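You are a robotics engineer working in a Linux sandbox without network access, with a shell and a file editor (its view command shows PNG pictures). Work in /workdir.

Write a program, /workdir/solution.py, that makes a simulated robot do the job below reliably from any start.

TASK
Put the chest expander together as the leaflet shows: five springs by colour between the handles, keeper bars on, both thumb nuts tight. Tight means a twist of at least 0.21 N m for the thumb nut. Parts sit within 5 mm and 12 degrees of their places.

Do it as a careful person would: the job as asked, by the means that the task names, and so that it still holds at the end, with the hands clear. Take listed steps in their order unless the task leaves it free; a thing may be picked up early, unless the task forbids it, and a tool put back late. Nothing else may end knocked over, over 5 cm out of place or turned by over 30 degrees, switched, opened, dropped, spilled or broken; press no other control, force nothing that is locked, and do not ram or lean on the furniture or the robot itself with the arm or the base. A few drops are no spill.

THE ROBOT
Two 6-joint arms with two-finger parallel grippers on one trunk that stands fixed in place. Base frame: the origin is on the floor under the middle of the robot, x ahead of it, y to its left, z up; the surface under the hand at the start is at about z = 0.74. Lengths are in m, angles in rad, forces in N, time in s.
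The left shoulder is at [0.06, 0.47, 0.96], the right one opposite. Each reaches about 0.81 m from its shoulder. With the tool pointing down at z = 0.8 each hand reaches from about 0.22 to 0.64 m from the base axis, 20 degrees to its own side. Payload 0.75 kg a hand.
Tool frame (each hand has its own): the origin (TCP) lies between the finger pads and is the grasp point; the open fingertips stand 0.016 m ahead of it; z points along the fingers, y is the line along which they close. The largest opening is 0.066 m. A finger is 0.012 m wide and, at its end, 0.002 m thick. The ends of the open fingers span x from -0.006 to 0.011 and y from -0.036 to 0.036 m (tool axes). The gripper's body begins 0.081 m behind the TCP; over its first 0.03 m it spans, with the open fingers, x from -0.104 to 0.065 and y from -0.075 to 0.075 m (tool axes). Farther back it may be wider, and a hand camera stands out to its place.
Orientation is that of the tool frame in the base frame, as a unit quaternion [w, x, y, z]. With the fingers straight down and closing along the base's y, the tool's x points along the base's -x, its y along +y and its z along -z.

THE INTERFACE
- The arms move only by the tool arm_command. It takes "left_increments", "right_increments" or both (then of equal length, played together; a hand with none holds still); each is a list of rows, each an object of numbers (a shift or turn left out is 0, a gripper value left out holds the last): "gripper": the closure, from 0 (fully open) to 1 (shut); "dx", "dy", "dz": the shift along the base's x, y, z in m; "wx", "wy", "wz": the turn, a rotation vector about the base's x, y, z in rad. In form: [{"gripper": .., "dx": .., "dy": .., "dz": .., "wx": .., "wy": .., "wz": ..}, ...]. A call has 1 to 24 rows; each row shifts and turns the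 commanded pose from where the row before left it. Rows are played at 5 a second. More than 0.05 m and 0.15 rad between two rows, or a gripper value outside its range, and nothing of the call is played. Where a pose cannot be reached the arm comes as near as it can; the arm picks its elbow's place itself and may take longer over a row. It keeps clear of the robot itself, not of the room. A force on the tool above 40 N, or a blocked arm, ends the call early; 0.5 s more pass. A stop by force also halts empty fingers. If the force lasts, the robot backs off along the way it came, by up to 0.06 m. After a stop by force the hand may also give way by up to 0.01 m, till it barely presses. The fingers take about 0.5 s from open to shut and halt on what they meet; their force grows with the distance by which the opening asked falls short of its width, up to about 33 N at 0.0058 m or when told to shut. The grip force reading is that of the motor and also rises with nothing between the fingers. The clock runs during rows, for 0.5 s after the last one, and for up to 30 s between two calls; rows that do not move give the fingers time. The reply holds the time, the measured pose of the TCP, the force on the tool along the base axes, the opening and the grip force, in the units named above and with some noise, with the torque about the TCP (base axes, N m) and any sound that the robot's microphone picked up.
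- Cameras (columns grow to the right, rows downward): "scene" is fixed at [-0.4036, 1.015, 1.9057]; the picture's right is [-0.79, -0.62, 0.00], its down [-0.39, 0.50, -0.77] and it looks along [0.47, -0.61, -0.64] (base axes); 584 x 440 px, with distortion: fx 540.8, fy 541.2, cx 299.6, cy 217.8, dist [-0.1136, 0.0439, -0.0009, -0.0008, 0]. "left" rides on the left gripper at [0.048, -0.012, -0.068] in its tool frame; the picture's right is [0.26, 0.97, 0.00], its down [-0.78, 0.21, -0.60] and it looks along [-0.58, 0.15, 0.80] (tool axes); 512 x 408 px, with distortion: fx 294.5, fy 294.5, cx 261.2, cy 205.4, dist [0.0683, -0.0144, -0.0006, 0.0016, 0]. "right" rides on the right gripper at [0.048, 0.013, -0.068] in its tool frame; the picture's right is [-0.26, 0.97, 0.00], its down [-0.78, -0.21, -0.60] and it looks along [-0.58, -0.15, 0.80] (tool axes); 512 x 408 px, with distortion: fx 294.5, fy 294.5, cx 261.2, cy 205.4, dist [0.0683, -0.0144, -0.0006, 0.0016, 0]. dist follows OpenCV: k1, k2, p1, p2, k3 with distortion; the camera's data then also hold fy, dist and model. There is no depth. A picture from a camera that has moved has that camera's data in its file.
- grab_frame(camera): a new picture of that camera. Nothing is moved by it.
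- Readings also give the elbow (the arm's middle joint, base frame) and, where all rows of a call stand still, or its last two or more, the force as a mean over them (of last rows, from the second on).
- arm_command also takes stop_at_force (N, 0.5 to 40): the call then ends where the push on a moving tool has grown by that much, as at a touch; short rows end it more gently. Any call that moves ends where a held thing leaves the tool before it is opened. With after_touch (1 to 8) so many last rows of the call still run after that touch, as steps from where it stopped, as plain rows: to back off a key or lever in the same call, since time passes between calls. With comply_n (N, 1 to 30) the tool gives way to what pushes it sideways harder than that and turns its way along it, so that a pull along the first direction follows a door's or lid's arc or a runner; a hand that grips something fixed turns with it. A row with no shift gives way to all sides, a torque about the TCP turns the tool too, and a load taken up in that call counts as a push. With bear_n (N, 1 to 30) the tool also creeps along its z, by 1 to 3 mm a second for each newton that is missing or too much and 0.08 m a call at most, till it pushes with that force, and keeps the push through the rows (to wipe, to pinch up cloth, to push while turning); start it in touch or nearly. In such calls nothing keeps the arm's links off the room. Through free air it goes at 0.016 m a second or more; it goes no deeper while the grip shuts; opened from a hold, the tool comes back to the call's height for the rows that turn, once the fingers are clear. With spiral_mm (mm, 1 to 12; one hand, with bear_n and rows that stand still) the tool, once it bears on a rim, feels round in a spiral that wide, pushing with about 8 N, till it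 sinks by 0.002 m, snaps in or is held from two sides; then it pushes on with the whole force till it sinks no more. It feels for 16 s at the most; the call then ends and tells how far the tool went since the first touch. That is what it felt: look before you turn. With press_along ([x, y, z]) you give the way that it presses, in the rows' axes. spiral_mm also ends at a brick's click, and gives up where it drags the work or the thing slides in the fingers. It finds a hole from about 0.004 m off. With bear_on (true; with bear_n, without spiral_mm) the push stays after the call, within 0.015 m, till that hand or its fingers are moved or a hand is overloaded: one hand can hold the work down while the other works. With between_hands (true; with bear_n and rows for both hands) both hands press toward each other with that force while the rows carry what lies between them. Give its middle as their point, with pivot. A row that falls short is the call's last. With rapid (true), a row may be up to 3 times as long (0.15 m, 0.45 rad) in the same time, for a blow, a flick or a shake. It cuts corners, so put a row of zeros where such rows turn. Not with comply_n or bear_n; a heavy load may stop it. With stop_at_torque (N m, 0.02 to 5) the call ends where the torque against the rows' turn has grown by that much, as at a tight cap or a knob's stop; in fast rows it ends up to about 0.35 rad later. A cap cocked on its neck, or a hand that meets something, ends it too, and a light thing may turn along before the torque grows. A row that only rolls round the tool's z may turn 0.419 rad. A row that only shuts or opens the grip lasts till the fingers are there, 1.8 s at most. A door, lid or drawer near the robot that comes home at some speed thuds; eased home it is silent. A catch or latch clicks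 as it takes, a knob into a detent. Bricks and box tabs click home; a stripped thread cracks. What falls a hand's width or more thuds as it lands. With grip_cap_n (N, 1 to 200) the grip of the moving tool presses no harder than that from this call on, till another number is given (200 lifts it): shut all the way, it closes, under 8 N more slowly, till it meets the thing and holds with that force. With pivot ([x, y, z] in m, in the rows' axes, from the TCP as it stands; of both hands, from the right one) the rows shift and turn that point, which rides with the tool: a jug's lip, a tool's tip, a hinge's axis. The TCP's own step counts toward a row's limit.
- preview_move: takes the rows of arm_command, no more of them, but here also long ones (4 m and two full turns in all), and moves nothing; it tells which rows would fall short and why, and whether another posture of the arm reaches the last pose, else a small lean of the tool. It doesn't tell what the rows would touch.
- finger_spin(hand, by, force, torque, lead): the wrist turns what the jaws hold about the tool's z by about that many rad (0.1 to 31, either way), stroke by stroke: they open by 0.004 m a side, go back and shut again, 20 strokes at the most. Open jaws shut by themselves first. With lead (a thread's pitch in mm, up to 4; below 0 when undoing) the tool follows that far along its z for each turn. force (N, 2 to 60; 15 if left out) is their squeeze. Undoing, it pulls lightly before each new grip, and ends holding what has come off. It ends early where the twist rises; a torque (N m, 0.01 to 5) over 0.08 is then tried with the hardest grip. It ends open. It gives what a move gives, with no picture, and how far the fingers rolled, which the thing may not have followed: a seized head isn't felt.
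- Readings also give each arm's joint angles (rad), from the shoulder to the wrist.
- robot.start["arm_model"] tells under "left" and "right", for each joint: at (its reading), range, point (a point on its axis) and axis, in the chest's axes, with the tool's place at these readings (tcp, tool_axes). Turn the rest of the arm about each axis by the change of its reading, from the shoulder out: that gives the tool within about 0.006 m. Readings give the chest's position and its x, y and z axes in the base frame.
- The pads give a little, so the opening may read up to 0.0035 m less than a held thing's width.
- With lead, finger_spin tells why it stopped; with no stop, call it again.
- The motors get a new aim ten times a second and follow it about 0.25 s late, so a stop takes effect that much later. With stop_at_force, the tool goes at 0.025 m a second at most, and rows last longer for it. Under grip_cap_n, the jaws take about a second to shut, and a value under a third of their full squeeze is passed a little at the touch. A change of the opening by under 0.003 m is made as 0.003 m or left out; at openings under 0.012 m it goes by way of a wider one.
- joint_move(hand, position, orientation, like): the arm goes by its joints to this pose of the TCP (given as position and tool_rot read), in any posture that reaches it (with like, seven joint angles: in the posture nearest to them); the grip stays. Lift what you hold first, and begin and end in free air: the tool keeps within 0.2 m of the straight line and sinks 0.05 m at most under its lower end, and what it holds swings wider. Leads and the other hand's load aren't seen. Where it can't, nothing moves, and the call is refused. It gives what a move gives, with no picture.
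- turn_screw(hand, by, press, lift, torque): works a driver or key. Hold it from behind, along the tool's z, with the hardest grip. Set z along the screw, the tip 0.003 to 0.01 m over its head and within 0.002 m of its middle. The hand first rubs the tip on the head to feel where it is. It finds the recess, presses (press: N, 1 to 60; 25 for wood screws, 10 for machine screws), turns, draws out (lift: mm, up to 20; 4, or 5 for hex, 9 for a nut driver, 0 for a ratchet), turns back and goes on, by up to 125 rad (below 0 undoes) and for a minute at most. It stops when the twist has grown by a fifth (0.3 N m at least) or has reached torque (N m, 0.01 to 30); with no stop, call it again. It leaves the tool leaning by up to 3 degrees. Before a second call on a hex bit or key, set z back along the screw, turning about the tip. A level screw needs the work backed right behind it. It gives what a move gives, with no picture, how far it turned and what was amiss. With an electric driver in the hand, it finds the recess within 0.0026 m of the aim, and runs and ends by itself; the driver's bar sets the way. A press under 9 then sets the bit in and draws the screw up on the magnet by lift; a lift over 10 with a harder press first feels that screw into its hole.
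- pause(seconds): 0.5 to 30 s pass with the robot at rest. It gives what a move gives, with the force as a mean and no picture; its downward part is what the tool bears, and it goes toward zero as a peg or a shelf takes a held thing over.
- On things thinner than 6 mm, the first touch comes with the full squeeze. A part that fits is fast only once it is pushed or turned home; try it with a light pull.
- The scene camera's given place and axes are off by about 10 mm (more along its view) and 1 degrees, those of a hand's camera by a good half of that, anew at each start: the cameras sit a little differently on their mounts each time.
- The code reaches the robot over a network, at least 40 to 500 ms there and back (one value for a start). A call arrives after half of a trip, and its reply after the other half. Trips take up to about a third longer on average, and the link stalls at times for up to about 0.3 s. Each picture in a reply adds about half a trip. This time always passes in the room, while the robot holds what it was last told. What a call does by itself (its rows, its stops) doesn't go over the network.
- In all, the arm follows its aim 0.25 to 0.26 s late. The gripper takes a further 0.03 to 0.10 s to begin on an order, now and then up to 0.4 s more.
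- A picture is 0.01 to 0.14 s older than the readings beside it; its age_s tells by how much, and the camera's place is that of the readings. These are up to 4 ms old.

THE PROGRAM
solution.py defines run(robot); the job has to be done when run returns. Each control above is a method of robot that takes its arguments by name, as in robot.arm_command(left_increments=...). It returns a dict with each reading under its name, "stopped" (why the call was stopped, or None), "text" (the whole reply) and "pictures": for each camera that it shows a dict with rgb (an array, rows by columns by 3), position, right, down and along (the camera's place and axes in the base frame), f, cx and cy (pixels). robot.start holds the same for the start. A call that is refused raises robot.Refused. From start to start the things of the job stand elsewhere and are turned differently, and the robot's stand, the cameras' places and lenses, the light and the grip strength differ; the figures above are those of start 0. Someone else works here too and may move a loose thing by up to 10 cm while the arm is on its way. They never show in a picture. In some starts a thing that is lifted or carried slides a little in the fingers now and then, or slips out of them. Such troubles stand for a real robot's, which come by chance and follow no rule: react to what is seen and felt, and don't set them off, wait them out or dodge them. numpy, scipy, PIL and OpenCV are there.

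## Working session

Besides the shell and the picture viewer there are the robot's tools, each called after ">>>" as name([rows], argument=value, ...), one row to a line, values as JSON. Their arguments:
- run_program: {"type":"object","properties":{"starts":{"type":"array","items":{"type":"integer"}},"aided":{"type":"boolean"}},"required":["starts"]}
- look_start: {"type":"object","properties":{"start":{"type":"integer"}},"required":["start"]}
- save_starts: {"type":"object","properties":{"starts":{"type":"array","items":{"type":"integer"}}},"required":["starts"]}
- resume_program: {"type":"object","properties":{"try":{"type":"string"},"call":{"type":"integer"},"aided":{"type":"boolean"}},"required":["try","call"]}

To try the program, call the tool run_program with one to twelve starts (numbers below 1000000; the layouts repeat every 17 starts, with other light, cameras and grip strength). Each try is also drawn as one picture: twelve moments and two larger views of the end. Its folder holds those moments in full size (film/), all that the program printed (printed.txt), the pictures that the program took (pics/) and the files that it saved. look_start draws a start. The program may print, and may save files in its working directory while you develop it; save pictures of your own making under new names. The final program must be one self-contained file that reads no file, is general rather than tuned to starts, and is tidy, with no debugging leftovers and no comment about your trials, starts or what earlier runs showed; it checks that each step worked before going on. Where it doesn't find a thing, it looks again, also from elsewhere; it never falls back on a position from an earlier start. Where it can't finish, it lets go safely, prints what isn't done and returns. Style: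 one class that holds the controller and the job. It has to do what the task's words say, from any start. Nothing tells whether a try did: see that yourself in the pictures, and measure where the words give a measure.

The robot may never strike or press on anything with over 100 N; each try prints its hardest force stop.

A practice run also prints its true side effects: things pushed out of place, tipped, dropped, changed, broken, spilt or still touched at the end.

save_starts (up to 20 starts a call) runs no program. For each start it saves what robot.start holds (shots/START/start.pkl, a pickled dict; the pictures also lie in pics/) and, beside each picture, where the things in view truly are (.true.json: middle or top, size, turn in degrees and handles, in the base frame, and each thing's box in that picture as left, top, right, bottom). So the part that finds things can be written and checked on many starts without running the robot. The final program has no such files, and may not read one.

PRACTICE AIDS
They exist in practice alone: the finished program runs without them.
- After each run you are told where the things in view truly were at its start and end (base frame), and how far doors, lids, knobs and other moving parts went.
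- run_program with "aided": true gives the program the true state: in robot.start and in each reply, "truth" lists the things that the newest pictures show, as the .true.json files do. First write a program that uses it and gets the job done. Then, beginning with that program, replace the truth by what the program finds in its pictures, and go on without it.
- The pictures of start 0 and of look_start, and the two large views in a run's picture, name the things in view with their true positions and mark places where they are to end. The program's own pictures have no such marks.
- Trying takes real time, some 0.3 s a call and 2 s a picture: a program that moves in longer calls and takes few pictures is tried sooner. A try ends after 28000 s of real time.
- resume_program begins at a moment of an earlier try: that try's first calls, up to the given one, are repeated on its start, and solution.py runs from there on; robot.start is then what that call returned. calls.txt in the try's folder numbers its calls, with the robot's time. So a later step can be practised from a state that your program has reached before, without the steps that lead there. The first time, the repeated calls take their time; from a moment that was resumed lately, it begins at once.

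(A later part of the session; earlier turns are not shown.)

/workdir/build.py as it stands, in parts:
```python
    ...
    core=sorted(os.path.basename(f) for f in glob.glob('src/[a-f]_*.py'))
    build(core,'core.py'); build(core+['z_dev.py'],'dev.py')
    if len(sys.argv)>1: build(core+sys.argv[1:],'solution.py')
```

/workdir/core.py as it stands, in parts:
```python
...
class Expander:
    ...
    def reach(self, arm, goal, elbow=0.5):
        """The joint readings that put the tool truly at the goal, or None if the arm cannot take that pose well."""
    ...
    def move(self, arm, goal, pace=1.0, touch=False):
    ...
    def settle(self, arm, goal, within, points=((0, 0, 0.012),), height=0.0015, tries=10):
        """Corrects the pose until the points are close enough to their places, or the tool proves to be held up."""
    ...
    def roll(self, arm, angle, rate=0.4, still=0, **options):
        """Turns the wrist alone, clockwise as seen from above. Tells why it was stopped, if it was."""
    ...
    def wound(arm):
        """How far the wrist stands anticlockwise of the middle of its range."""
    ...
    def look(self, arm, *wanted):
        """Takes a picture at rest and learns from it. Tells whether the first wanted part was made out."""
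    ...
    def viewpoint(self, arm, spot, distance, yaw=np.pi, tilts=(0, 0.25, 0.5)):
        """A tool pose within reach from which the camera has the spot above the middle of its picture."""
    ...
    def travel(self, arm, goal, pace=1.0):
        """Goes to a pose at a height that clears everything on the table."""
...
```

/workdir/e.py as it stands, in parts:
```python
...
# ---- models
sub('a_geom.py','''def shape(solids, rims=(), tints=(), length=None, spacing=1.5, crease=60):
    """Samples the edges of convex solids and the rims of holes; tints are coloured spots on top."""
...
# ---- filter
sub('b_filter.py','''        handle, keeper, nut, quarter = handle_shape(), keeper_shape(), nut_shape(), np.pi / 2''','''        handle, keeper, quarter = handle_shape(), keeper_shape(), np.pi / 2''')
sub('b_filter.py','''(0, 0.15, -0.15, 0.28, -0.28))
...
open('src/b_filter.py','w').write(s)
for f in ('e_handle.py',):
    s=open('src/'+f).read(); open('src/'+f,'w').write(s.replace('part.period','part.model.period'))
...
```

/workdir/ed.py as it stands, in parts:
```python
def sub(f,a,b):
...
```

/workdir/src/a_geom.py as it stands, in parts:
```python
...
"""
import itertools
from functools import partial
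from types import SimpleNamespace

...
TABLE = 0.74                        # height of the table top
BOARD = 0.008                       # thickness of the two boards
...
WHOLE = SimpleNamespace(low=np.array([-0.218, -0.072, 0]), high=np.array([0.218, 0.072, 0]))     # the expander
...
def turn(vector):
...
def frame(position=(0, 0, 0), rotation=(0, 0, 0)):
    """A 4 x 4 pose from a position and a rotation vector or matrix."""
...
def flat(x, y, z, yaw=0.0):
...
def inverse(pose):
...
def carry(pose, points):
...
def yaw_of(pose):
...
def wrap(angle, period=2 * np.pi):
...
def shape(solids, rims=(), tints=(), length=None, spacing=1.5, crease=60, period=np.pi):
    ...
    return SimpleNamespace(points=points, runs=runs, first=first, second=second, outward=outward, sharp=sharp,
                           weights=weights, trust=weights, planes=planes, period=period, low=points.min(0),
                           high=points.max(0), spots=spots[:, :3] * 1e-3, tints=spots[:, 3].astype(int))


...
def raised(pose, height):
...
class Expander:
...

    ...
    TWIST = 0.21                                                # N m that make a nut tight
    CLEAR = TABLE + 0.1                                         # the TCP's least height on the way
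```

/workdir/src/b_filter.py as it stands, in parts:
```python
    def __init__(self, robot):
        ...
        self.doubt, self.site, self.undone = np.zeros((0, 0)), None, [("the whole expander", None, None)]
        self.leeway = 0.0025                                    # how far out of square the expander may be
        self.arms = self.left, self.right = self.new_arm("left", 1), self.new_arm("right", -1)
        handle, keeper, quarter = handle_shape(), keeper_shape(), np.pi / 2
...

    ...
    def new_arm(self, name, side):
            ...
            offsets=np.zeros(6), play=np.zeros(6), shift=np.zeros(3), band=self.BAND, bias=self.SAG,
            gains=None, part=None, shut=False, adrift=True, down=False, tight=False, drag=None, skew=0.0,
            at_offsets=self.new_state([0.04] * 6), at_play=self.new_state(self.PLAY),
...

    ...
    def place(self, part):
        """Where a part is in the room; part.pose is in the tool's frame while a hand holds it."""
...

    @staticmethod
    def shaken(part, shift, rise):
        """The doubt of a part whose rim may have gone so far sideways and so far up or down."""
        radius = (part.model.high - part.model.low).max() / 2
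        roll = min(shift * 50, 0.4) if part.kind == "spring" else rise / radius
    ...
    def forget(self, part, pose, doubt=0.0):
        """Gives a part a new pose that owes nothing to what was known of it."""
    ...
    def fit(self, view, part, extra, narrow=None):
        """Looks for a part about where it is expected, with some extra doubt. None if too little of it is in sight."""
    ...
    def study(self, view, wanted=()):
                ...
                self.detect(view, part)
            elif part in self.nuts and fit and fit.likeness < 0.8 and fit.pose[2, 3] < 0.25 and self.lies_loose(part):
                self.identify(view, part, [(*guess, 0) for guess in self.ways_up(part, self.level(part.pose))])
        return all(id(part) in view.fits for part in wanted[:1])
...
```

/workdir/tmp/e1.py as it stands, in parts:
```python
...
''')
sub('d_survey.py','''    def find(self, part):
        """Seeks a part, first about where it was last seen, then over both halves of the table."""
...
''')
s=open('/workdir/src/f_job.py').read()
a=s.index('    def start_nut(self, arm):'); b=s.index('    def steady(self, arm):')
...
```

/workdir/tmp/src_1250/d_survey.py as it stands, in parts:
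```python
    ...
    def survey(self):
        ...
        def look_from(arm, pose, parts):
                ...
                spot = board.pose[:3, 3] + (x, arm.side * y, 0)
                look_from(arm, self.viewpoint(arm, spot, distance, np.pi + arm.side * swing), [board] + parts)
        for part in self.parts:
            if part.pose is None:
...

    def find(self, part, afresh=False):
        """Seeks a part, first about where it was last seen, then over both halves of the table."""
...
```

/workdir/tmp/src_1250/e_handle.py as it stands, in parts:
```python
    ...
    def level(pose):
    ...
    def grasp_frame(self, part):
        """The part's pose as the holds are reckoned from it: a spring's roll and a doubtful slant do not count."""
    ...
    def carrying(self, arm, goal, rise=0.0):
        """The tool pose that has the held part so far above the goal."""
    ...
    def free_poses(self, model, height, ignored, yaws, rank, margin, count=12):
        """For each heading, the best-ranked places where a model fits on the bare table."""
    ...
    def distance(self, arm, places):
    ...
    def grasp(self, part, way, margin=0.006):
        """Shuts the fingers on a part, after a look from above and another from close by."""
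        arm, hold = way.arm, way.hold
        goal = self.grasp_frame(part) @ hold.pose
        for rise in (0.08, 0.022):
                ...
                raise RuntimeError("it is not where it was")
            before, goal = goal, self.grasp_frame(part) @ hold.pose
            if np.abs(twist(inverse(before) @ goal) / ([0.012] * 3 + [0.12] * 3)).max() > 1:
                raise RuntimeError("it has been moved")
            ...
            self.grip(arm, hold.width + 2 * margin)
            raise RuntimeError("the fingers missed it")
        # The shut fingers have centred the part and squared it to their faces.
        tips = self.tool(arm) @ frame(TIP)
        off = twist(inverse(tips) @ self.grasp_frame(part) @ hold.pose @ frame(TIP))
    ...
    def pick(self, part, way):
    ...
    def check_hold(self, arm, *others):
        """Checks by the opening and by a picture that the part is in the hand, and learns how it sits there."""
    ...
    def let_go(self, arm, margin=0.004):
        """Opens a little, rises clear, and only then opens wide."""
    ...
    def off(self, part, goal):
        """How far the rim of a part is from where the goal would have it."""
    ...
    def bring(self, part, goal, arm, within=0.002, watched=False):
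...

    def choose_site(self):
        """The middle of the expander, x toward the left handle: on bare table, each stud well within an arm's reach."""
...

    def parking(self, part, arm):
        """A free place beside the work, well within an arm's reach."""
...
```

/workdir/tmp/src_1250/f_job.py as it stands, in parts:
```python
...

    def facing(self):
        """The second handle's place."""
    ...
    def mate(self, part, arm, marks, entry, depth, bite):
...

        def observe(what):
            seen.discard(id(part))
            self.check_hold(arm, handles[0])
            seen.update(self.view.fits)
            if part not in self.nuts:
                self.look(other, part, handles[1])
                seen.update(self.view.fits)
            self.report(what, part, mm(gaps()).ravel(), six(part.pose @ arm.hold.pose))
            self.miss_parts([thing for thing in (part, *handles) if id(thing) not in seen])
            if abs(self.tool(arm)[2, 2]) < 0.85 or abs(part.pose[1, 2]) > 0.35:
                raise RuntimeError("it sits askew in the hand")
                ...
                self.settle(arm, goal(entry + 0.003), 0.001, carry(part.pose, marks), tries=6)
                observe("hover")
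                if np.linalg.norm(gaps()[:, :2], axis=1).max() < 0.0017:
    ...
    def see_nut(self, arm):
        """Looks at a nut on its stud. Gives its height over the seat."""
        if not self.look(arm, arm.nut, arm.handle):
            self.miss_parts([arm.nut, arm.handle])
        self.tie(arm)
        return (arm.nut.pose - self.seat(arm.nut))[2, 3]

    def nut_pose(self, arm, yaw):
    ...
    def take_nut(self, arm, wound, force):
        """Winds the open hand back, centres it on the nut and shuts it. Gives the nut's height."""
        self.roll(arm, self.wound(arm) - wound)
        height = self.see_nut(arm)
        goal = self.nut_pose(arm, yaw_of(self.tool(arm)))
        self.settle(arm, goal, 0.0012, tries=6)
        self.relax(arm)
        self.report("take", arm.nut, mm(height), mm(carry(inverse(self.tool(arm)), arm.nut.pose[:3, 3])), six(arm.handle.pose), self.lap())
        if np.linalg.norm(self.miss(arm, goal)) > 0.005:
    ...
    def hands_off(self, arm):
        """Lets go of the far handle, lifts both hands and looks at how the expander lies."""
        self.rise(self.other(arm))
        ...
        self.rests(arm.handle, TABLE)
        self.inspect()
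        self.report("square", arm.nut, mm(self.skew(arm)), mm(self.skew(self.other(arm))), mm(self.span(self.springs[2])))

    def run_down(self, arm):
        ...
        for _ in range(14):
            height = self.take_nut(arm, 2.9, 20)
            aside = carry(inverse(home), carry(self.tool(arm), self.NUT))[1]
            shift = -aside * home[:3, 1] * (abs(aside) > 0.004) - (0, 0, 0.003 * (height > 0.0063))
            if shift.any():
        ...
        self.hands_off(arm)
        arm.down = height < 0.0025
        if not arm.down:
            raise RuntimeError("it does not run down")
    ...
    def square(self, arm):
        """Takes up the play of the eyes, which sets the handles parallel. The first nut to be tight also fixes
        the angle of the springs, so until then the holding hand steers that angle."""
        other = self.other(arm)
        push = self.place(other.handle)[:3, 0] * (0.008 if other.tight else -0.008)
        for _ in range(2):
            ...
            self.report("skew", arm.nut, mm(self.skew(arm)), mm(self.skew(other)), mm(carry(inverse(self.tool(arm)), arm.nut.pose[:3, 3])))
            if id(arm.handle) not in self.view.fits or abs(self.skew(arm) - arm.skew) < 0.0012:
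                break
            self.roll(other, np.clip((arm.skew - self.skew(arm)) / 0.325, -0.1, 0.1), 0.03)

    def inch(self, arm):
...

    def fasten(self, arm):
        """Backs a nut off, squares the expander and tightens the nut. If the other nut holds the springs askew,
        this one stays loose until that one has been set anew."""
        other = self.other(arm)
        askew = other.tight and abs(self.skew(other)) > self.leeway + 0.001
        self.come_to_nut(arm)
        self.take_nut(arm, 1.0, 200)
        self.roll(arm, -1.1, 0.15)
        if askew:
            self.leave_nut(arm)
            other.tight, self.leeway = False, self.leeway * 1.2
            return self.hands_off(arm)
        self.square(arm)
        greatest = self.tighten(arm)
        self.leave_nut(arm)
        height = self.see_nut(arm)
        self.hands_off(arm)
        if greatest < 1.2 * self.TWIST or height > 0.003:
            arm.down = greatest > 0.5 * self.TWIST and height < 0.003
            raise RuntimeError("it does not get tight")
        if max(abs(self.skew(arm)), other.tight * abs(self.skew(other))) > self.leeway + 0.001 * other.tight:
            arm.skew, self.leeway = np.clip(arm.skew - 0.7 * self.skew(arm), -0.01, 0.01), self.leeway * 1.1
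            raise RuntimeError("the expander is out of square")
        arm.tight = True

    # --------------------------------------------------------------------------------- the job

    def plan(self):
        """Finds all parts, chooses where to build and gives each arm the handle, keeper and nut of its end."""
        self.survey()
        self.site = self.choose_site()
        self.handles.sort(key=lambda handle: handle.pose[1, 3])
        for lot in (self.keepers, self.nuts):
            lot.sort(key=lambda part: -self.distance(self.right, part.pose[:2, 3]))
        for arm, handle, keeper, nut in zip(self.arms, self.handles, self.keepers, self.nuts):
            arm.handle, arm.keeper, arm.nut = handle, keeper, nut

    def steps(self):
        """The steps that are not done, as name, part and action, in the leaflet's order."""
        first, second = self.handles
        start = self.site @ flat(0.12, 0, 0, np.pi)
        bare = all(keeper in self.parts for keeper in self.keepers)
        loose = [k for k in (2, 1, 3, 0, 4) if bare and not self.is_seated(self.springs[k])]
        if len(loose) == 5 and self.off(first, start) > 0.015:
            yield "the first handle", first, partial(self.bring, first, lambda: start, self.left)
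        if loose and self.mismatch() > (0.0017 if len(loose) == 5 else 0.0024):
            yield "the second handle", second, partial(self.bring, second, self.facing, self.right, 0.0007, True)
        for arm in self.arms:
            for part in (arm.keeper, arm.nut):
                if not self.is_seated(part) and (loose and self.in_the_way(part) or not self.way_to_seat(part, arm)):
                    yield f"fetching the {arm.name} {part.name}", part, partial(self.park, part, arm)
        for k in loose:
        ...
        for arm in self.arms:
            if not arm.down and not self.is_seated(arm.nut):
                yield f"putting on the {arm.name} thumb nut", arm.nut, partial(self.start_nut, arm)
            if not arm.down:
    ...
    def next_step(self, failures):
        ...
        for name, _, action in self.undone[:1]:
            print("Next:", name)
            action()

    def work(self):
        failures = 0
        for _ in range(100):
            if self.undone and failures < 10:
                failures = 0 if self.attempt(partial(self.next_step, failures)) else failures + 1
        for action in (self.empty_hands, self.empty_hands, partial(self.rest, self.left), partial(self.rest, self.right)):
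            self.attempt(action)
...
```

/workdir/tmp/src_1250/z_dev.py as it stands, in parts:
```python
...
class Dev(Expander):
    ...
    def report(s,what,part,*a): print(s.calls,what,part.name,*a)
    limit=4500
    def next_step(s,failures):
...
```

View /workdir/tmp/m.png

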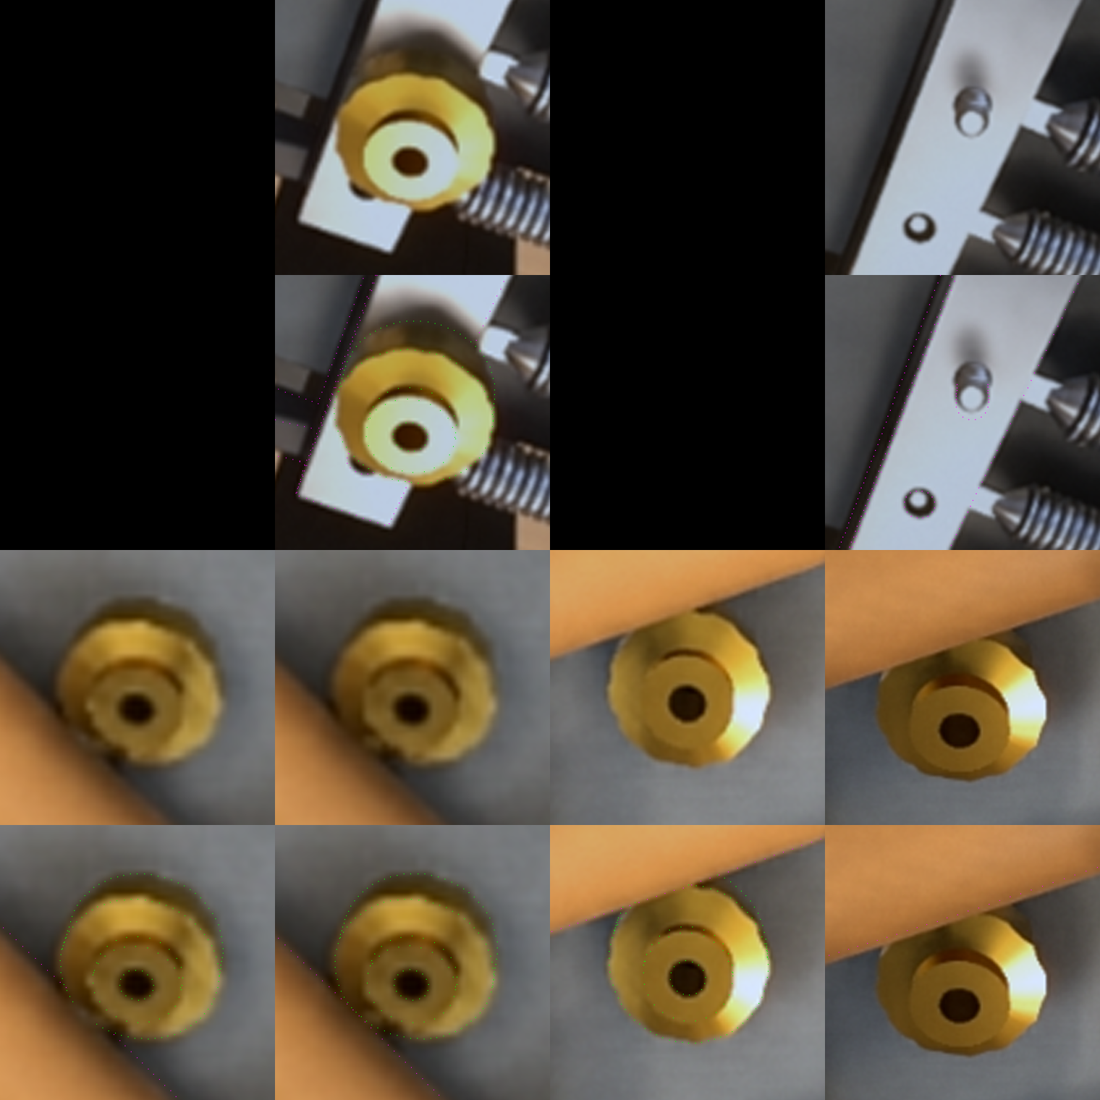

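```bash
cd /workdir; python3 - <<'E'
import sys; sys.path.insert(0,'/workdir')
from ed import sub
# --- nut re-identification
sub('b_filter.py','''            elif part in self.nuts and fit and fit.likeness < 0.8 and fit.pose[2, 3] < 0.25 and self.lies_loose(part):
''','''            elif part in self.nuts and fit and self.seems_tumbled(part, fit):
''')
sub('b_filter.py','''    @staticmethod
    def lies_loose(part):
        return not part.holder and part.pose[2, 3] < TABLE + BOARD + 0.005
''','''    def seems_tumbled(self, nut, fit):
        """Whether a near and slanting view of a loose nut disagrees with its model."""
        sight = inverse(fit.pose)[:3, 3]
        return (self.site is not None and not nut.holder and not self.is_seated(nut) and fit.likeness < 0.75
                and sight[2] / 0.98 < np.linalg.norm(sight) < 0.25)
''')
sub('e_handle.py','''        arm, hold = way.arm, way.hold
        goal =''','''        arm, hold, model = way.arm, way.hold, part.model
        goal =''')
sub('e_handle.py','''            before, goal = goal, self.grasp_frame(part) @ hold.pose
''','''            if part.model is not model:
                raise RuntimeError("it lies another way up")
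            before, goal = goal, self.grasp_frame(part) @ hold.pose
''')
# --- site
s=open('src/e_handle.py').read()
a=s.index('    def choose_site(self):'); b=s.index('    def parking(self')
s=s[:a]+'''    def room(self, places, yaw):
        """How far the expander would stay from the boards, with its middle at these places."""
        own, gaps = turn((0, 0, yaw))[:2, :2], []
        for board in self.boards:
            axes = np.c_[own, board.pose[:2, :2]]
            extent = WHOLE.high[:2] @ np.abs(own.T @ axes) + board.model.high[:2] @ np.abs(board.pose[:2, :2].T @ axes)
            gaps.append((np.abs((places - board.pose[:2, 3]) @ axes) - extent).max(-1))
        return np.minimum(*gaps)

    def choose_site(self):
        """The middle of the expander, x toward the left handle: on bare table, each stud well within an arm's reach."""
        def rank(places, yaw):
            half, room = 0.12 * np.array([np.cos(yaw), np.sin(yaw)]), self.room(places, yaw)
            far = np.maximum(self.distance(self.left, places + half), self.distance(self.right, places - half))
            tight = 0.008 / np.maximum(room, 0.002) + 1000 * np.maximum(0.002 - room, 0)
            return far + np.maximum((far - 0.53) / 0.04, 0) ** 3 + tight + 1.5 * abs(yaw - np.pi / 2)

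        options, yaws = [], np.radians(np.arange(30, 151, 2))
        for overhang in (0, 0.008, 0.016):
            core = SimpleNamespace(low=WHOLE.low + (0, overhang, 0), high=WHOLE.high - (0, overhang, 0))
            options += [(rank(pose[:2, 3], yaw_of(pose)) + 40 * overhang, pose)
                        for pose in self.free_poses(core, TABLE, self.parts, yaws, rank, 0.0, 1)]
        if not options:
            raise RuntimeError("there is no room on the table")
        return min(options, key=lambda option: option[0])[1]

'''+s[b:]
open('src/e_handle.py','w').write(s)
sub('d_survey.py','''                look_from(arm, self.viewpoint(arm, spot, distance, np.pi + arm.side * swing), [board] + parts)
''','''                shared = self.handles if arm is self.right and y < -0.1 else []
                look_from(arm, self.viewpoint(arm, spot, distance, np.pi + arm.side * swing), [board] + parts + shared)
''')
sub('d_survey.py','''    def find(self, part''','''    def relate(self, handle):
        """Takes one picture of a handle together with the spring board, which ties the two arms' views together."""
        pose = self.viewpoint(self.right, 0.55 * handle.pose[:3, 3] + 0.45 * self.boards[1].pose[:3, 3], 0.42)
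        if pose is not None:
            self.travel(self.right, pose)
            self.look(self.right, handle, self.boards[1])

    def find(self, part''')
sub('f_job.py','''    def facing(self):''','''    def first_place(self):
        return self.site @ flat(0.12, 0, 0, np.pi)

    def put_first(self):
        """Lays the first handle at the site, which is chosen anew by all that has been seen so far."""
        self.site = self.choose_site()
        self.bring(self.handles[0], self.first_place, self.left, 0.001)
        if not self.handles[0].missing:
            self.relate(self.handles[0])

    def is_first_laid(self):
        """Whether the first handle is at the site and leaves room for the second; each try asks for less room."""
        middle = self.level(self.handles[0].pose) @ flat(0.12, 0, 0)
        return (self.off(self.handles[0], self.first_place()) < 0.015
                and self.room(middle[:2, 3], yaw_of(middle)) > 0.004 - 0.001 * self.tries["the first handle"])

    def facing(self):''')
sub('f_job.py','''        start = self.site @ flat(0.12, 0, 0, np.pi)
''','')
sub('f_job.py','''        if len(loose) == 5 and self.off(first, start) > 0.015:
            yield "the first handle", first, partial(self.bring, first, lambda: start, self.left)
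        if loose and self.mismatch() > (0.0017 if len(loose) == 5 else 0.0024):
''','''        if loose and self.mismatch() > (0.0017 if len(loose) == 5 else 0.0024):
            if len(loose) == 5 and not self.is_first_laid():
                yield "the first handle", first, self.put_first
''')
sub('f_job.py','''        self.site = self.choose_site()
        self.handles.sort(key=lambda handle: handle.pose[1, 3])
''','''        self.handles.sort(key=lambda handle: handle.pose[1, 3])
        self.relate(self.handles[0])
        self.site = self.choose_site()
''')
# --- mate
sub('f_job.py','''        def observe(what):
            seen.discard(id(part))
            self.check_hold(arm, handles[0])
            seen.update(self.view.fits)
            if part not in self.nuts:
                self.look(other, part, handles[1])
                seen.update(self.view.fits)
            self.report(what, part, mm(gaps()).ravel(), six(part.pose @ arm.hold.pose))
            self.miss_parts([thing for thing in (part, *handles) if id(thing) not in seen])
''','''        def observe(what, *needed):
            seen.discard(id(part))
            self.check_hold(arm, arm.handle)
            seen.update(self.view.fits)
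            if part not in self.nuts:
                self.look(other, part, *self.handles)
                seen.update(self.view.fits)
            self.report(what, part, mm(gaps()).ravel(), six(part.pose @ arm.hold.pose))
            self.miss_parts([thing for thing in (part, *needed) if id(thing) not in seen])
''')
sub('f_job.py','''observe("hover")''','''observe("hover", *handles)''')
# --- nuts
sub('f_job.py','''        """Looks at a nut on its stud. Gives its height over the seat."""
        if not self.look(arm, arm.nut, arm.handle):
            self.miss_parts([arm.nut, arm.handle])
        self.tie(arm)
        return (arm.nut.pose - self.seat(arm.nut))[2, 3]
''','''        """Looks at a nut on its stud, or at least at its handle."""
        if not self.look(arm, arm.nut, arm.handle) and id(arm.handle) not in self.view.fits:
            self.miss_parts([arm.nut, arm.handle])
        self.check_nut(arm)

    def check_nut(self, arm):
        if not self.is_seated(arm.nut):
            arm.down = False
            raise RuntimeError("it is not on its stud")
        self.tie(arm)

    def height(self, nut):
        return (nut.pose - self.seat(nut))[2, 3]
''')
sub('f_job.py','''centres it on the nut and shuts it. Gives the nut's height."""
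        self.roll(arm, self.wound(arm) - wound)
        height = self.see_nut(arm)
''','''centres it on the nut and shuts it."""
        self.roll(arm, self.wound(arm) - wound)
        self.see_nut(arm)
''')
sub('f_job.py','''self.report("take", arm.nut, mm(height),''','''self.report("take", arm.nut, mm(self.height(arm.nut)),''')
sub('f_job.py','''            raise RuntimeError("the fingers missed it")
        return height
''','''            raise RuntimeError("the fingers missed it")
''')
sub('f_job.py','''looks at how the expander lies."""''','''looks at the expander and the nut."""''')
sub('f_job.py','''        self.inspect()
        self.report("square", arm.nut,''','''        self.inspect(arm.nut)
        self.check_nut(arm)
        self.report("square", arm.nut, mm(self.height(arm.nut)),''')
sub('f_job.py','''            height = self.take_nut(arm, 2.9, 20)
''','''            self.take_nut(arm, 2.9, 20)
            height = self.height(arm.nut)
''')
sub('f_job.py','''        arm.down = height < 0.0025
''','''        arm.down = self.height(arm.nut) < 0.0025
''')
sub('f_job.py','''        the angle of the springs, so until then the holding hand steers that angle."""
        other = self.other(arm)
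''','''        the angle of the springs, so until then the holding hand steers that angle. Gives the skew it has reached."""
        other = self.other(arm)
''')
sub('f_job.py','''abs(self.skew(arm) - arm.skew) < 0.0012:
                break
            self.roll(other, np.clip((arm.skew - self.skew(arm)) / 0.325, -0.1, 0.1), 0.03)
''','''abs(self.skew(arm) - self.bent) < 0.0015:
                break
            self.roll(other, np.clip(0.8 * (self.bent - self.skew(arm)) / 0.325, -0.1, 0.1), 0.03)
        return self.skew(arm)
''')
s=open('src/f_job.py').read()
a=s.index('    def fasten(self'); b=s.index('    # --------------------------------------------------------------------------------- the job')
s=s[:a]+'''    def fasten(self, arm):
        """Backs a nut off, squares the expander and tightens the nut."""
        self.come_to_nut(arm)
        self.take_nut(arm, 1.0, 200)
        self.roll(arm, -1.5, 0.15)
        reached = self.square(arm)
        greatest = self.tighten(arm)
        self.leave_nut(arm)
        self.hands_off(arm)
        if greatest < 1.2 * self.TWIST or self.height(arm.nut) > 0.003:
            arm.down = greatest > 0.5 * self.TWIST and self.height(arm.nut) < 0.003
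            raise RuntimeError("it does not get tight")
        error = self.skew(arm) - self.SPARE
        if not self.other(arm).tight and abs(error) > self.leeway:
            self.bent, self.leeway = np.clip(0.7 * (reached - error), -0.006, 0.006), self.leeway * 1.2
            raise RuntimeError("the expander is out of square")
        arm.tight = True

    def turning_place(self, arm):
        """A place on an arm's emptied board where the hand has room to tilt sideways, along the pose's x."""
        middle = self.boards[self.arms.index(arm)].pose[:3, 3]
        spot = min((middle + (x, arm.side * 0.04, BOARD) for x in np.linspace(-0.06, 0.06, 5)),
                   key=lambda spot: abs(self.distance(arm, spot[:2]) - 0.43))
        return flat(*spot, np.arctan2(*(spot - arm.points[1])[1::-1]) + arm.side * 1.3)

    def turn_up(self, arm):
        """Takes a tumbled nut to a turning place, or there tips it back by up to a quarter turn."""
        nut, model = arm.nut, arm.nut.model
        if self.distance(arm, self.turning_place(arm)[:2, 3]) > 0.52:
            arm = self.other(arm)
        spot = self.turning_place(arm)
        if not model.period:
            self.forget(nut, flat(*nut.pose[:3, 3], yaw_of(spot)), self.shaken(nut, 0.002, 0.001))
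        if np.linalg.norm((nut.pose - spot)[:3, 3]) > 0.03 or abs(wrap(yaw_of(nut.pose) - yaw_of(spot))) > 0.35:
            self.bring(nut, lambda: spot, arm)
            return
        self.pick(nut, SimpleNamespace(arm=arm, hold=model.slanted))
        middle = frame((0, 0, model.middle * 1e-3))
        goal = nut.home @ middle @ frame(rotation=(0, -min(model.angle, 1.38), 0)) @ inverse(middle)
        goal = raised(goal, nut.home[2, 3] - carry(goal, model.points)[:, 2].min())
        self.move(arm, self.carrying(arm, goal, 0.03), pace=0.6)
        self.check_hold(arm)
        self.move(arm, self.carrying(arm, goal, 0.005), pace=0.5)
        self.settle(arm, self.carrying(arm, goal, 0.0005), 0.005, height=0.001, tries=5)
        self.report("tipped", nut, six(inverse(goal) @ self.place(nut)), self.reply[arm.name + "_contact_force"])
        self.let_go(arm)
        self.find(nut, afresh=True)
        self.report("now", nut, nut.model.angle, six(nut.pose))

'''+s[b:]
open('src/f_job.py','w').write(s)
sub('f_job.py','''                if not self.is_seated(part) and (loose and self.in_the_way(part) or not self.way_to_seat(part, arm)):
''','''                if not self.is_seated(part) and (loose and self.in_the_way(part) or (
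                        part.model not in self.attitudes[1:] and not self.way_to_seat(part, arm))):
''')
sub('f_job.py','''            if not arm.down and not self.is_seated(arm.nut):
''','''            if arm.nut.model.angle:
                yield f"turning up the {arm.name} thumb nut", arm.nut, partial(self.turn_up, arm)
            if not arm.down and not self.is_seated(arm.nut):
''')
sub('f_job.py','''            print("Next:", name)
''','''            print("Next:", name)
            self.tries[name] += 1
''')
sub('f_job.py','''        for _ in range(100):
            if self.undone and failures < 10:
                failures = 0 if self.attempt(partial(self.next_step, failures)) else failures + 1
''','''        while self.undone and failures < 10 and max(self.tries.values(), default=0) < 16:
            failures = 0 if self.attempt(partial(self.next_step, failures)) else failures + 1
''')
sub('b_filter.py','''        self.leeway = 0.0025                                    # how far out of square the expander may be
''','''        self.tries = Counter()
        self.leeway, self.bent = 0.0025, 0.0                    # the skew that passes, and that to hold while tightening
''')
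sub('b_filter.py',''', drag=None, skew=0.0,''',''', drag=None,''')
sub('a_geom.py','''import itertools
''','''import itertools
from collections import Counter
''')
sub('a_geom.py','''    CLEAR = TABLE''','''    SPARE = 0.002                                               # the skew that tightening the second nut takes back
    CLEAR = TABLE''')
sub('z_dev.py','limit=4500','limit=7000')
E
grep -n "attitudes\[1:\]" src/*.py; python3 build.py; OMP_NUM_THREADS=1 python3 t25.py
```

```text
src/f_job.py:433:                        part.model not in self.attitudes[1:] and not self.way_to_seat(part, arm))):
src/z_dev.py:23:        super().__init__(robot); s._models=[p.model for p in s.parts]+[s.barred]+s.attitudes[1:]
024_start17 0 [372. -56.  90.] [380. -60.  90.] [520.1 431.7] [456.1 379.9] [np.float64(575.7), np.float64(523.0)]
024_start18 1 [400.  72.  90.] [404.  80.  90.] [437.5 550.6] [390.8 487.1] [np.float64(583.7), np.float64(528.7)]
022_start1 1 [396.  72.  90.] [404.  76.  88.] [443.  544.9] [398.7 479.3] [np.float64(584.1), np.float64(529.1)]
024_start19 2 [404.  20.  90.] [408.  32.  90.] [471.3 516.7] [418.7 457.4] [np.float64(600.8), np.float64(546.9)]
022_start2 2 [412.  20.  90.] [412.  32.  90.] [474.4 519.4] [422.1 460.6] [np.float64(600.9), np.float64(546.6)]
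022_start3 3 [320. -64.  90.] [328. -68.  90.] [496.6 389. ] [427.5 332.6] [np.float64(524.7), np.float64(473.5)]
022_start4 4 [356. 100.  90.] [364. 100.  90.] [393.8 543.1] [346.1 475. ] [np.float64(562.6), np.float64(489.6)]
024_start21 4 [364.  92.  90.] [376.  96.  88.] [408.8 544.3] [364.8 475.2] [np.float64(545.4), np.float64(490.3)]
022_start5 5 [308.   0.  90.] [316.  -8.  90.] [440.  427.3] [374.2 362.8] [np.float64(512.7), np.float64(459.1)]
022_start6 6 [448.  32.  90.] [452.  32.  90.] [504.6 547.3] [455.9 491.8] [np.float64(641.6), np.float64(587.1)]
024_start23 6 [444.  28.  90.] [452.  32.  90.] [504.7 547.3] [455.9 491.7] [np.float64(642.9), np.float64(588.4)]
022_start7 7 [304.  56.  90.] [312.  72.  90.] [375.2 491.2] [317.3 420.5] [np.float64(491.4), np.float64(436.3)]
022_start8 8 [416.  36.  90.] [416.  60.  90.] [459.1 543.1] [410.8 482.1] [np.float64(585.3), np.float64(530.4)]
024_start26 9 [344. -48.  90.] [348. -52.  90.] [494.8 414.3] [428.6 358.1] [np.float64(559.4), np.float64(507.4)]
022_start9 9 [340. -44.  90.] [344. -48.  90.] [488.8 414.7] [422.5 357.5] [np.float64(559.7), np.float64(507.7)]
024_start27 10 [472.  92.  75.] [404.  96.  90.] [427.7 563.5] [383.4 498.9] [np.float64(567.6), np.float64(512.9)]
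022_start10 10 [404.  92.  93.] [400.  96.  90.] [424.5 560.9] [379.8 496. ] [np.float64(564.8), np.float64(510.2)]
024_start28 11 [472.  12.  87.] [472.  16.  90.] [530.4 551. ] [481.5 498.6] [np.float64(648.3), np.float64(594.1)]
022_start11 11 [476.  12.  87.] [476.  16.  90.] [533.6 553.8] [485.  501.7] [np.float64(649.6), np.float64(595.3)]
022_start12 12 [400. -72. 114.] [428. -60.  90.] [550.9 468.5] [491.  421.2] [np.float64(532.7), np.float64(482.0)]
024_start14 14 [352.  96.  90.] [356.  96.  90.] [390.  535.1] [340.7 466.6] [np.float64(539.7), np.float64(476.4)]
024_start15 15 [356. 100.  90.] [360. 100.  90.] [390.6 540.7] [342.4 472.4] [np.float64(549.3), np.float64(494.1)]
024_start16 16 [408.  96.  90.] [412.  92.  90.] [436.2 565. ] [392.  501.3] [np.float64(590.2), np.float64(535.1)]
```

View /workdir/tmp/m.png

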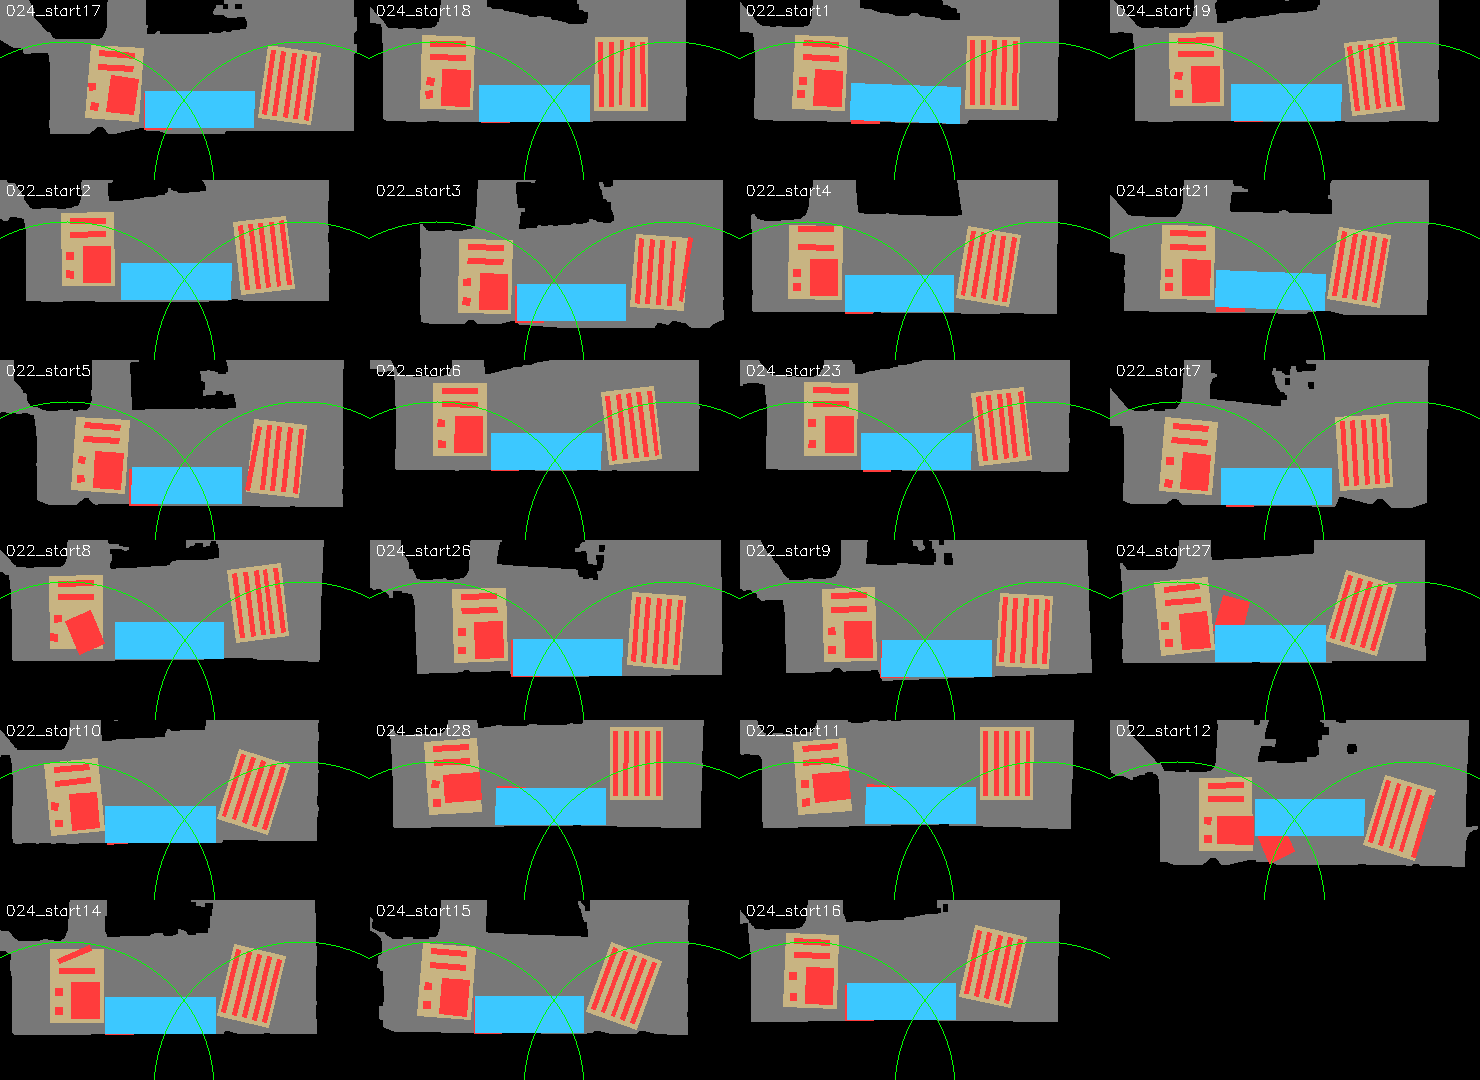

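```bash
cd /workdir; python3 - <<'E'
import sys; sys.path.insert(0,'/workdir')
from ed import sub
sub('f_job.py','''                if not self.is_seated(part) and (loose and self.in_the_way(part) or (
                        part.model not in self.attitudes[1:] and not self.way_to_seat(part, arm))):
''','''                if not self.is_seated(part) and (loose and self.in_the_way(part)
                                                 or not part.model.angle and not self.way_to_seat(part, arm)):
''')
sub('a_geom.py','''period=period, low=points.min(0),
''','''period=period, angle=0, low=points.min(0),
''')
E
cat > src/x10.py <<'E'
def run(robot):
    s=begin(robot,'/workdir/runs/024_start26/M_982.pkl'); s.keep=True
    try: s.work()
    except Exception: traceback.print_exc()
    s.mark('end'); finish(s); builtins.print('UNDONE',[u[0] for u in s.undone],s.lap())
E
python3 build.py z_dev.py x10.py; grep -n "MARK 982" -B8 -A8 runs/024_start26/log.txt | cut -c1-160; sed -n 980,984p runs/024_start26/calls.txt | cut -c1-200
```

```text
406-MARK 970 970 t 1431.8
407-STEP t 1432 wall 2419
408-Next: putting on the right thumb nut
409-   L973 r ok *th94/0/1
410-   L976 r ok *th89/0/2
411-980 gripped thumb nut 26.8 [-0.2 -0.2  0.9  0.1 -0.1  0.2]
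412-  STOP 982 stopped in row 4 (right hand): the held thing left the tool; the commanded pose is now the measured one
413-Trouble: stopped in row 4 (right hand): the held thing left the tool; the commanded pose is now the measured one
414:MARK 982 982 t 1451.2
415-STEP t 1451 wall 2432
416-   L988 r FAIL da100/0/2 *th--
417-   L990 r ok da100/0/1 *th85/n/0
418-Next: putting on the right thumb nut
419-   L993 r ok *th83/0/2
420-   L996 r ok *th78/0/2
421-1002 gripped thumb nut 26.2 [-0.4 -1.6 -0.5  0.2 -0.2 -0.1]
422-   L1009 r ok *ha88/0/2 *th65/0/1
980 1447.3 s arm_command
981 1449.1 s arm_command
982 1451.2 s arm_command
983 1452.5 s arm_command
984 1455.3 s arm_command
```

>>> resume_program(try="024_start26", call=982)

```text
start 26: the program ran to its end; ended at 1935 s after 288 calls; force stops 0; side effects: none; picture: runs/026_start26/film.png
truly, at the start (base frame, m): expander handle middle [0.489, 0.065, 0.756], turned -89.0 degrees; expander handle middle [0.412, 0.246, 0.764], turned 89.0 degrees; yellow expander spring middle [0.469, -0.375, 0.759], turned -5.0 degrees; blue expander spring middle [0.473, -0.333, 0.759], turned -5.0 degrees; red expander spring middle [0.457, -0.5, 0.759], turned -5.0 degrees; blue expander spring middle [0.461, -0.459, 0.759], turned -5.0 degrees; yellow expander spring middle [0.465, -0.417, 0.759], turned -5.0 degrees; keeper bar middle [0.532, 0.28, 0.752], turned -1.0 degrees; keeper bar middle [0.587, 0.279, 0.752], turned -1.0 degrees; thumb nut middle [0.373, 0.353, 0.755], turned -91.0 degrees; thumb nut middle [0.448, 0.352, 0.755], turned -91.0 degrees; expander parts board middle [0.472, 0.28, 0.744], turned -91.0 degrees; expander spring board middle [0.465, -0.417, 0.749], turned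 -95.0 degrees
truly, at the end (base frame, m): expander handle middle [0.335, 0.1, 0.756], turned -88.0 degrees; expander handle middle [0.35, -0.225, 0.756], turned 92.0 degrees; yellow expander spring middle [0.399, -0.062, 0.751], turned 93.0 degrees; blue expander spring middle [0.371, -0.063, 0.751], turned 92.0 degrees; red expander spring middle [0.343, -0.064, 0.751], turned 93.0 degrees; blue expander spring middle [0.315, -0.065, 0.751], turned 93.0 degrees; yellow expander spring middle [0.287, -0.066, 0.751], turned 93.0 degrees; keeper bar middle [0.348, -0.183, 0.757], turned 92.0 degrees; keeper bar middle [0.337, 0.057, 0.757], turned 92.0 degrees; thumb nut middle [0.348, -0.182, 0.769], turned -102.0 degrees; thumb nut middle [0.337, 0.057, 0.769], turned -153.0 degrees; expander spring board middle [0.465, -0.417, 0.749], turned -95.0 degrees; expander parts board middle [0.472, 0.28, 0.744], turned -91.0 degrees
UNDONE [] t 1935 wall 4245
```

```bash
cd /workdir; ls runs | tail -3; cut -c1-170 runs/026_start26/log.txt | head -120
```

```text
024_start27
024_start28
026_start26
MARK 983 983 t 1452.8
STEP t 1453 wall 2662
   L989 r FAIL da93/0/2 *th--
   L991 r ok da84/0/0 *th96/n/0
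Next: turning up the right thumb nut
   L994 r ok *th91/0/1
   L997 r ok *th89/0/1
1006 gripped thumb nut 27.0 [-1.7  0.2  0.8 -0.2 -0.5  0.2]
   L1012 r ok *th88/0/1
1012 held thumb nut 27.0 [ 1.8  0.5 -1.2  0.3 -1.4 -0.2]
1014 laid thumb nut [ 1.1  0.5  1.8  1.  -1.3  0.6] [-5.9, -0.5, 3.8]
   L1020 r ok *th89/0/2
1020 lies thumb nut [ 0.3 -0.7  0.   0.  -0.   2. ]
MARK 1020 1020 t 1498.0
STEP t 1498 wall 2701
Next: turning up the right thumb nut
   L1023 r ok *th94/0/2
   L1026 r ok *th95/0/2
1032 gripped thumb nut 26.6 [ 0.1 -0.6 -0.2  0.2 -0.3 -0.1]
   L1037 r ok *th74/0/1
1037 held thumb nut 25.8 [-1.7  0.2  0.9 -0.3  3.5  1.1]
1039 tipped thumb nut [ 1.1  2.1  0.8  0.   3.5 -1.5] [-0.8, -0.6, 2.7]
   L1046 r ok da97/0/2 *th100/n/0
1046 now thumb nut 0 [ 494.8 -425.6  742.6   -0.1   -0.6    0.7]
MARK 1046 1046 t 1539.5
STEP t 1540 wall 2739
Next: putting on the right thumb nut
   L1049 r ok *th95/0/2
   L1052 r ok *th95/0/2
1059 gripped thumb nut 27.0 [ 0.3 -0.8  0.3  0.4  0.  -0.4]
   L1065 r ok *ha82/0/3 *th69/0/2
1065 held thumb nut 26.8 [-0.2  0.3  1.   0.1  1.2  0.3]
1065 over thumb nut [ 1.2 -3.4 32.3] [-0.2  0.3  1.   0.1  1.2  0.3]
   L1069 r ok *ha88/0/2 *th86/0/2
1069 held thumb nut 26.8 [ 0.1  0.2  0.5 -0.3  1.   0.2]
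1069 hover thumb nut [ 0.5 -0.3 15.5] [ 0.1  0.2  0.5 -0.3  1.   0.2]
1070 lowered thumb nut [-0.4 -0.3  7.8] [-2.7, -3.8, 2.3]
   L1072 r ok *ha87/0/2 *th86/0/1
1072 held thumb nut 26.8 [ 0.5 -0.   0.2 -0.6  1.3  0.2]
1072 down thumb nut [-0.5 -1.1  7.5] [ 0.5 -0.   0.2 -0.6  1.3  0.2]
   L1077 r ok *ha76/0/2 *th90/0/2
1077 started thumb nut [  0.4  -0.8   6.3   1.1  -1.1 -31.3]
MARK 1077 1077 t 1579.1
STEP t 1579 wall 2801
Next: running down the right thumb nut
   L1082 l ok *ha92/0/1 th88/0/1
   L1085 l ok *ha94/0/2 th89/0/0
1092 gripped handle 24.6 [ 0.6  0.4 -0.6  0.1 -0.  -0. ]
   L1109 r ok *ha92/0/2 *th86/0/3
   L1113 r ok *ha79/0/3 *th88/1/3
1115 take thumb nut 6.2 [ 3.   0.2 21.3] [ 343.5 -167.3  739.6    0.1   -0.4   90.3] t 1638 wall 3062
1117 stroke thumb nut [ 0.  0. -0.] [[-0.7 -2.3  0.1]] -2.89 0.0272 0.223
   L1122 r ok *ha80/0/1 *th85/1/2
1123 take thumb nut 5.3 [ 5.1  0.3 21.9] [ 341.  -167.4  739.7    0.2   -0.4   90.1] t 1659 wall 3182
1125 stroke thumb nut [ 0.  0. -0.] [[-0.9 -2.7  1. ]] -2.892 0.0254 0.138
   L1130 r ok *ha77/0/1 *th84/1/2
1132 take thumb nut 3.7 [ 3.6  1.2 21.3] [ 338.2 -168.4  740.    -0.4   -0.2   90.6] t 1681 wall 3319
1135 stroke thumb nut [ 5.9  0.  -0. ] [[ 5.  -3.1  0.1]] -2.896 0.0254 0.173
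   L1140 r ok *ha79/0/1 *th89/1/2
1141 take thumb nut 3.1 [ 3.1 -0.6 22.4] [ 341.5 -169.2  739.7    0.1   -0.2   89.6] t 1703 wall 3443
1143 stroke thumb nut [ 0.  0. -0.] [[-0.1 -2.9  1.5]] -2.889 0.0254 0.181
   L1148 r ok *ha77/0/1 *th77/1/2
1154 take thumb nut 1.7 [ 3.   0.2 21. ] [ 340.  -169.   740.    -0.3   -0.3   90.6] t 1727 wall 3567
1157 stroke thumb nut [ 4.3  0.  -0. ] [[ 3.9 -1.6  0.4]] -2.901 0.0254 0.175
   L1162 r ok *ha76/0/1 *th83/1/1
1164 take thumb nut 1.1 [ 3.9  0.9 22.4] [ 341.7 -168.9  740.     0.2   -0.3   89.7] t 1750 wall 3679
1166 stroke thumb nut [ 0.  0. -0.] [[-1.1 -2.9  1. ]] -2.885 0.027 0.2
   L1171 r ok *ha82/0/1 *th82/0/3
1175 take thumb nut 0.1 [ 3.7 -0.6 21. ] [ 337.7 -168.1  740.2    0.4   -0.1   89.5] t 1774 wall 3831
  STOP 1178 stopped in row 20 (right hand): the held thing left the tool; the commanded pose is now the measured one
1178 stroke thumb nut [ 7.2  0.  -0. ] [[0.9 9.2 1.8]] -1.67 0.0 -0.089
1189 rejected handle True 3 1.6 0.64 0.65
   L1189 l ok *ha-- *ha92/0/1 th84/1/4 *th73/0/4
   L1194 r ok *ha91/2/3 *ha70/0/2 *th89/0/4
1194 square thumb nut -1.2 9.0 2.6 1.6
MARK 1194 1194 t 1815.2
STEP t 1815 wall 3936
Next: tightening the right thumb nut
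   L1200 l ok *ha91/0/1 th86/0/2
   L1203 l ok *ha94/0/2
1209 gripped handle 24.6 [-0.2  0.2  0.8 -0.3 -0.1  0.2]
   L1215 r ok *ha92/0/2 *th84/1/2
   L1219 r ok *ha95/0/1 *th89/0/1
1221 take thumb nut 1.0 [ 3.1 -0.1 21.8] [ 346.9 -174.1  739.    -0.6   -0.    91. ] t 1856 wall 4024
1224 drawn thumb nut [335.5  66.6 741.5  -1.1  -0.3 -87.7] [[3.1 0.3 1.6]] [-2.9, 6.5, 4.0] [-0.6, -1.1, 0.2]
1225 drawn thumb nut [336.4  66.2 742.7  -2.2  -0.4 -87.6] [[ 3.7 -0.3  1.6]] [-1.5, 5.1, 3.7] [-1.1, -1.7, 0.3]
1253 tightened thumb nut 0.1418400165151594 [-0.01 -0.02  0.06  0.    0.02  0.07  0.   -0.03 -0.02 -0.05  0.02 -0.01 -0.03  0.   -0.08 -0.01  0.08  0.19  0.05  0.23  0.14
   L1264 l ok *ha64/0/1 *ha93/0/1 th80/1/3 *th72/0/1
   L1268 r ok *ha95/0/1 *ha73/0/1 *th86/0/2
1268 square thumb nut -1.2 3.6 1.7 1.1
MARK 1268 1268 t 1924.3
STEP t 1924 wall 4240
The chest expander is put together.
MARK end 1270 t 1934.9
```

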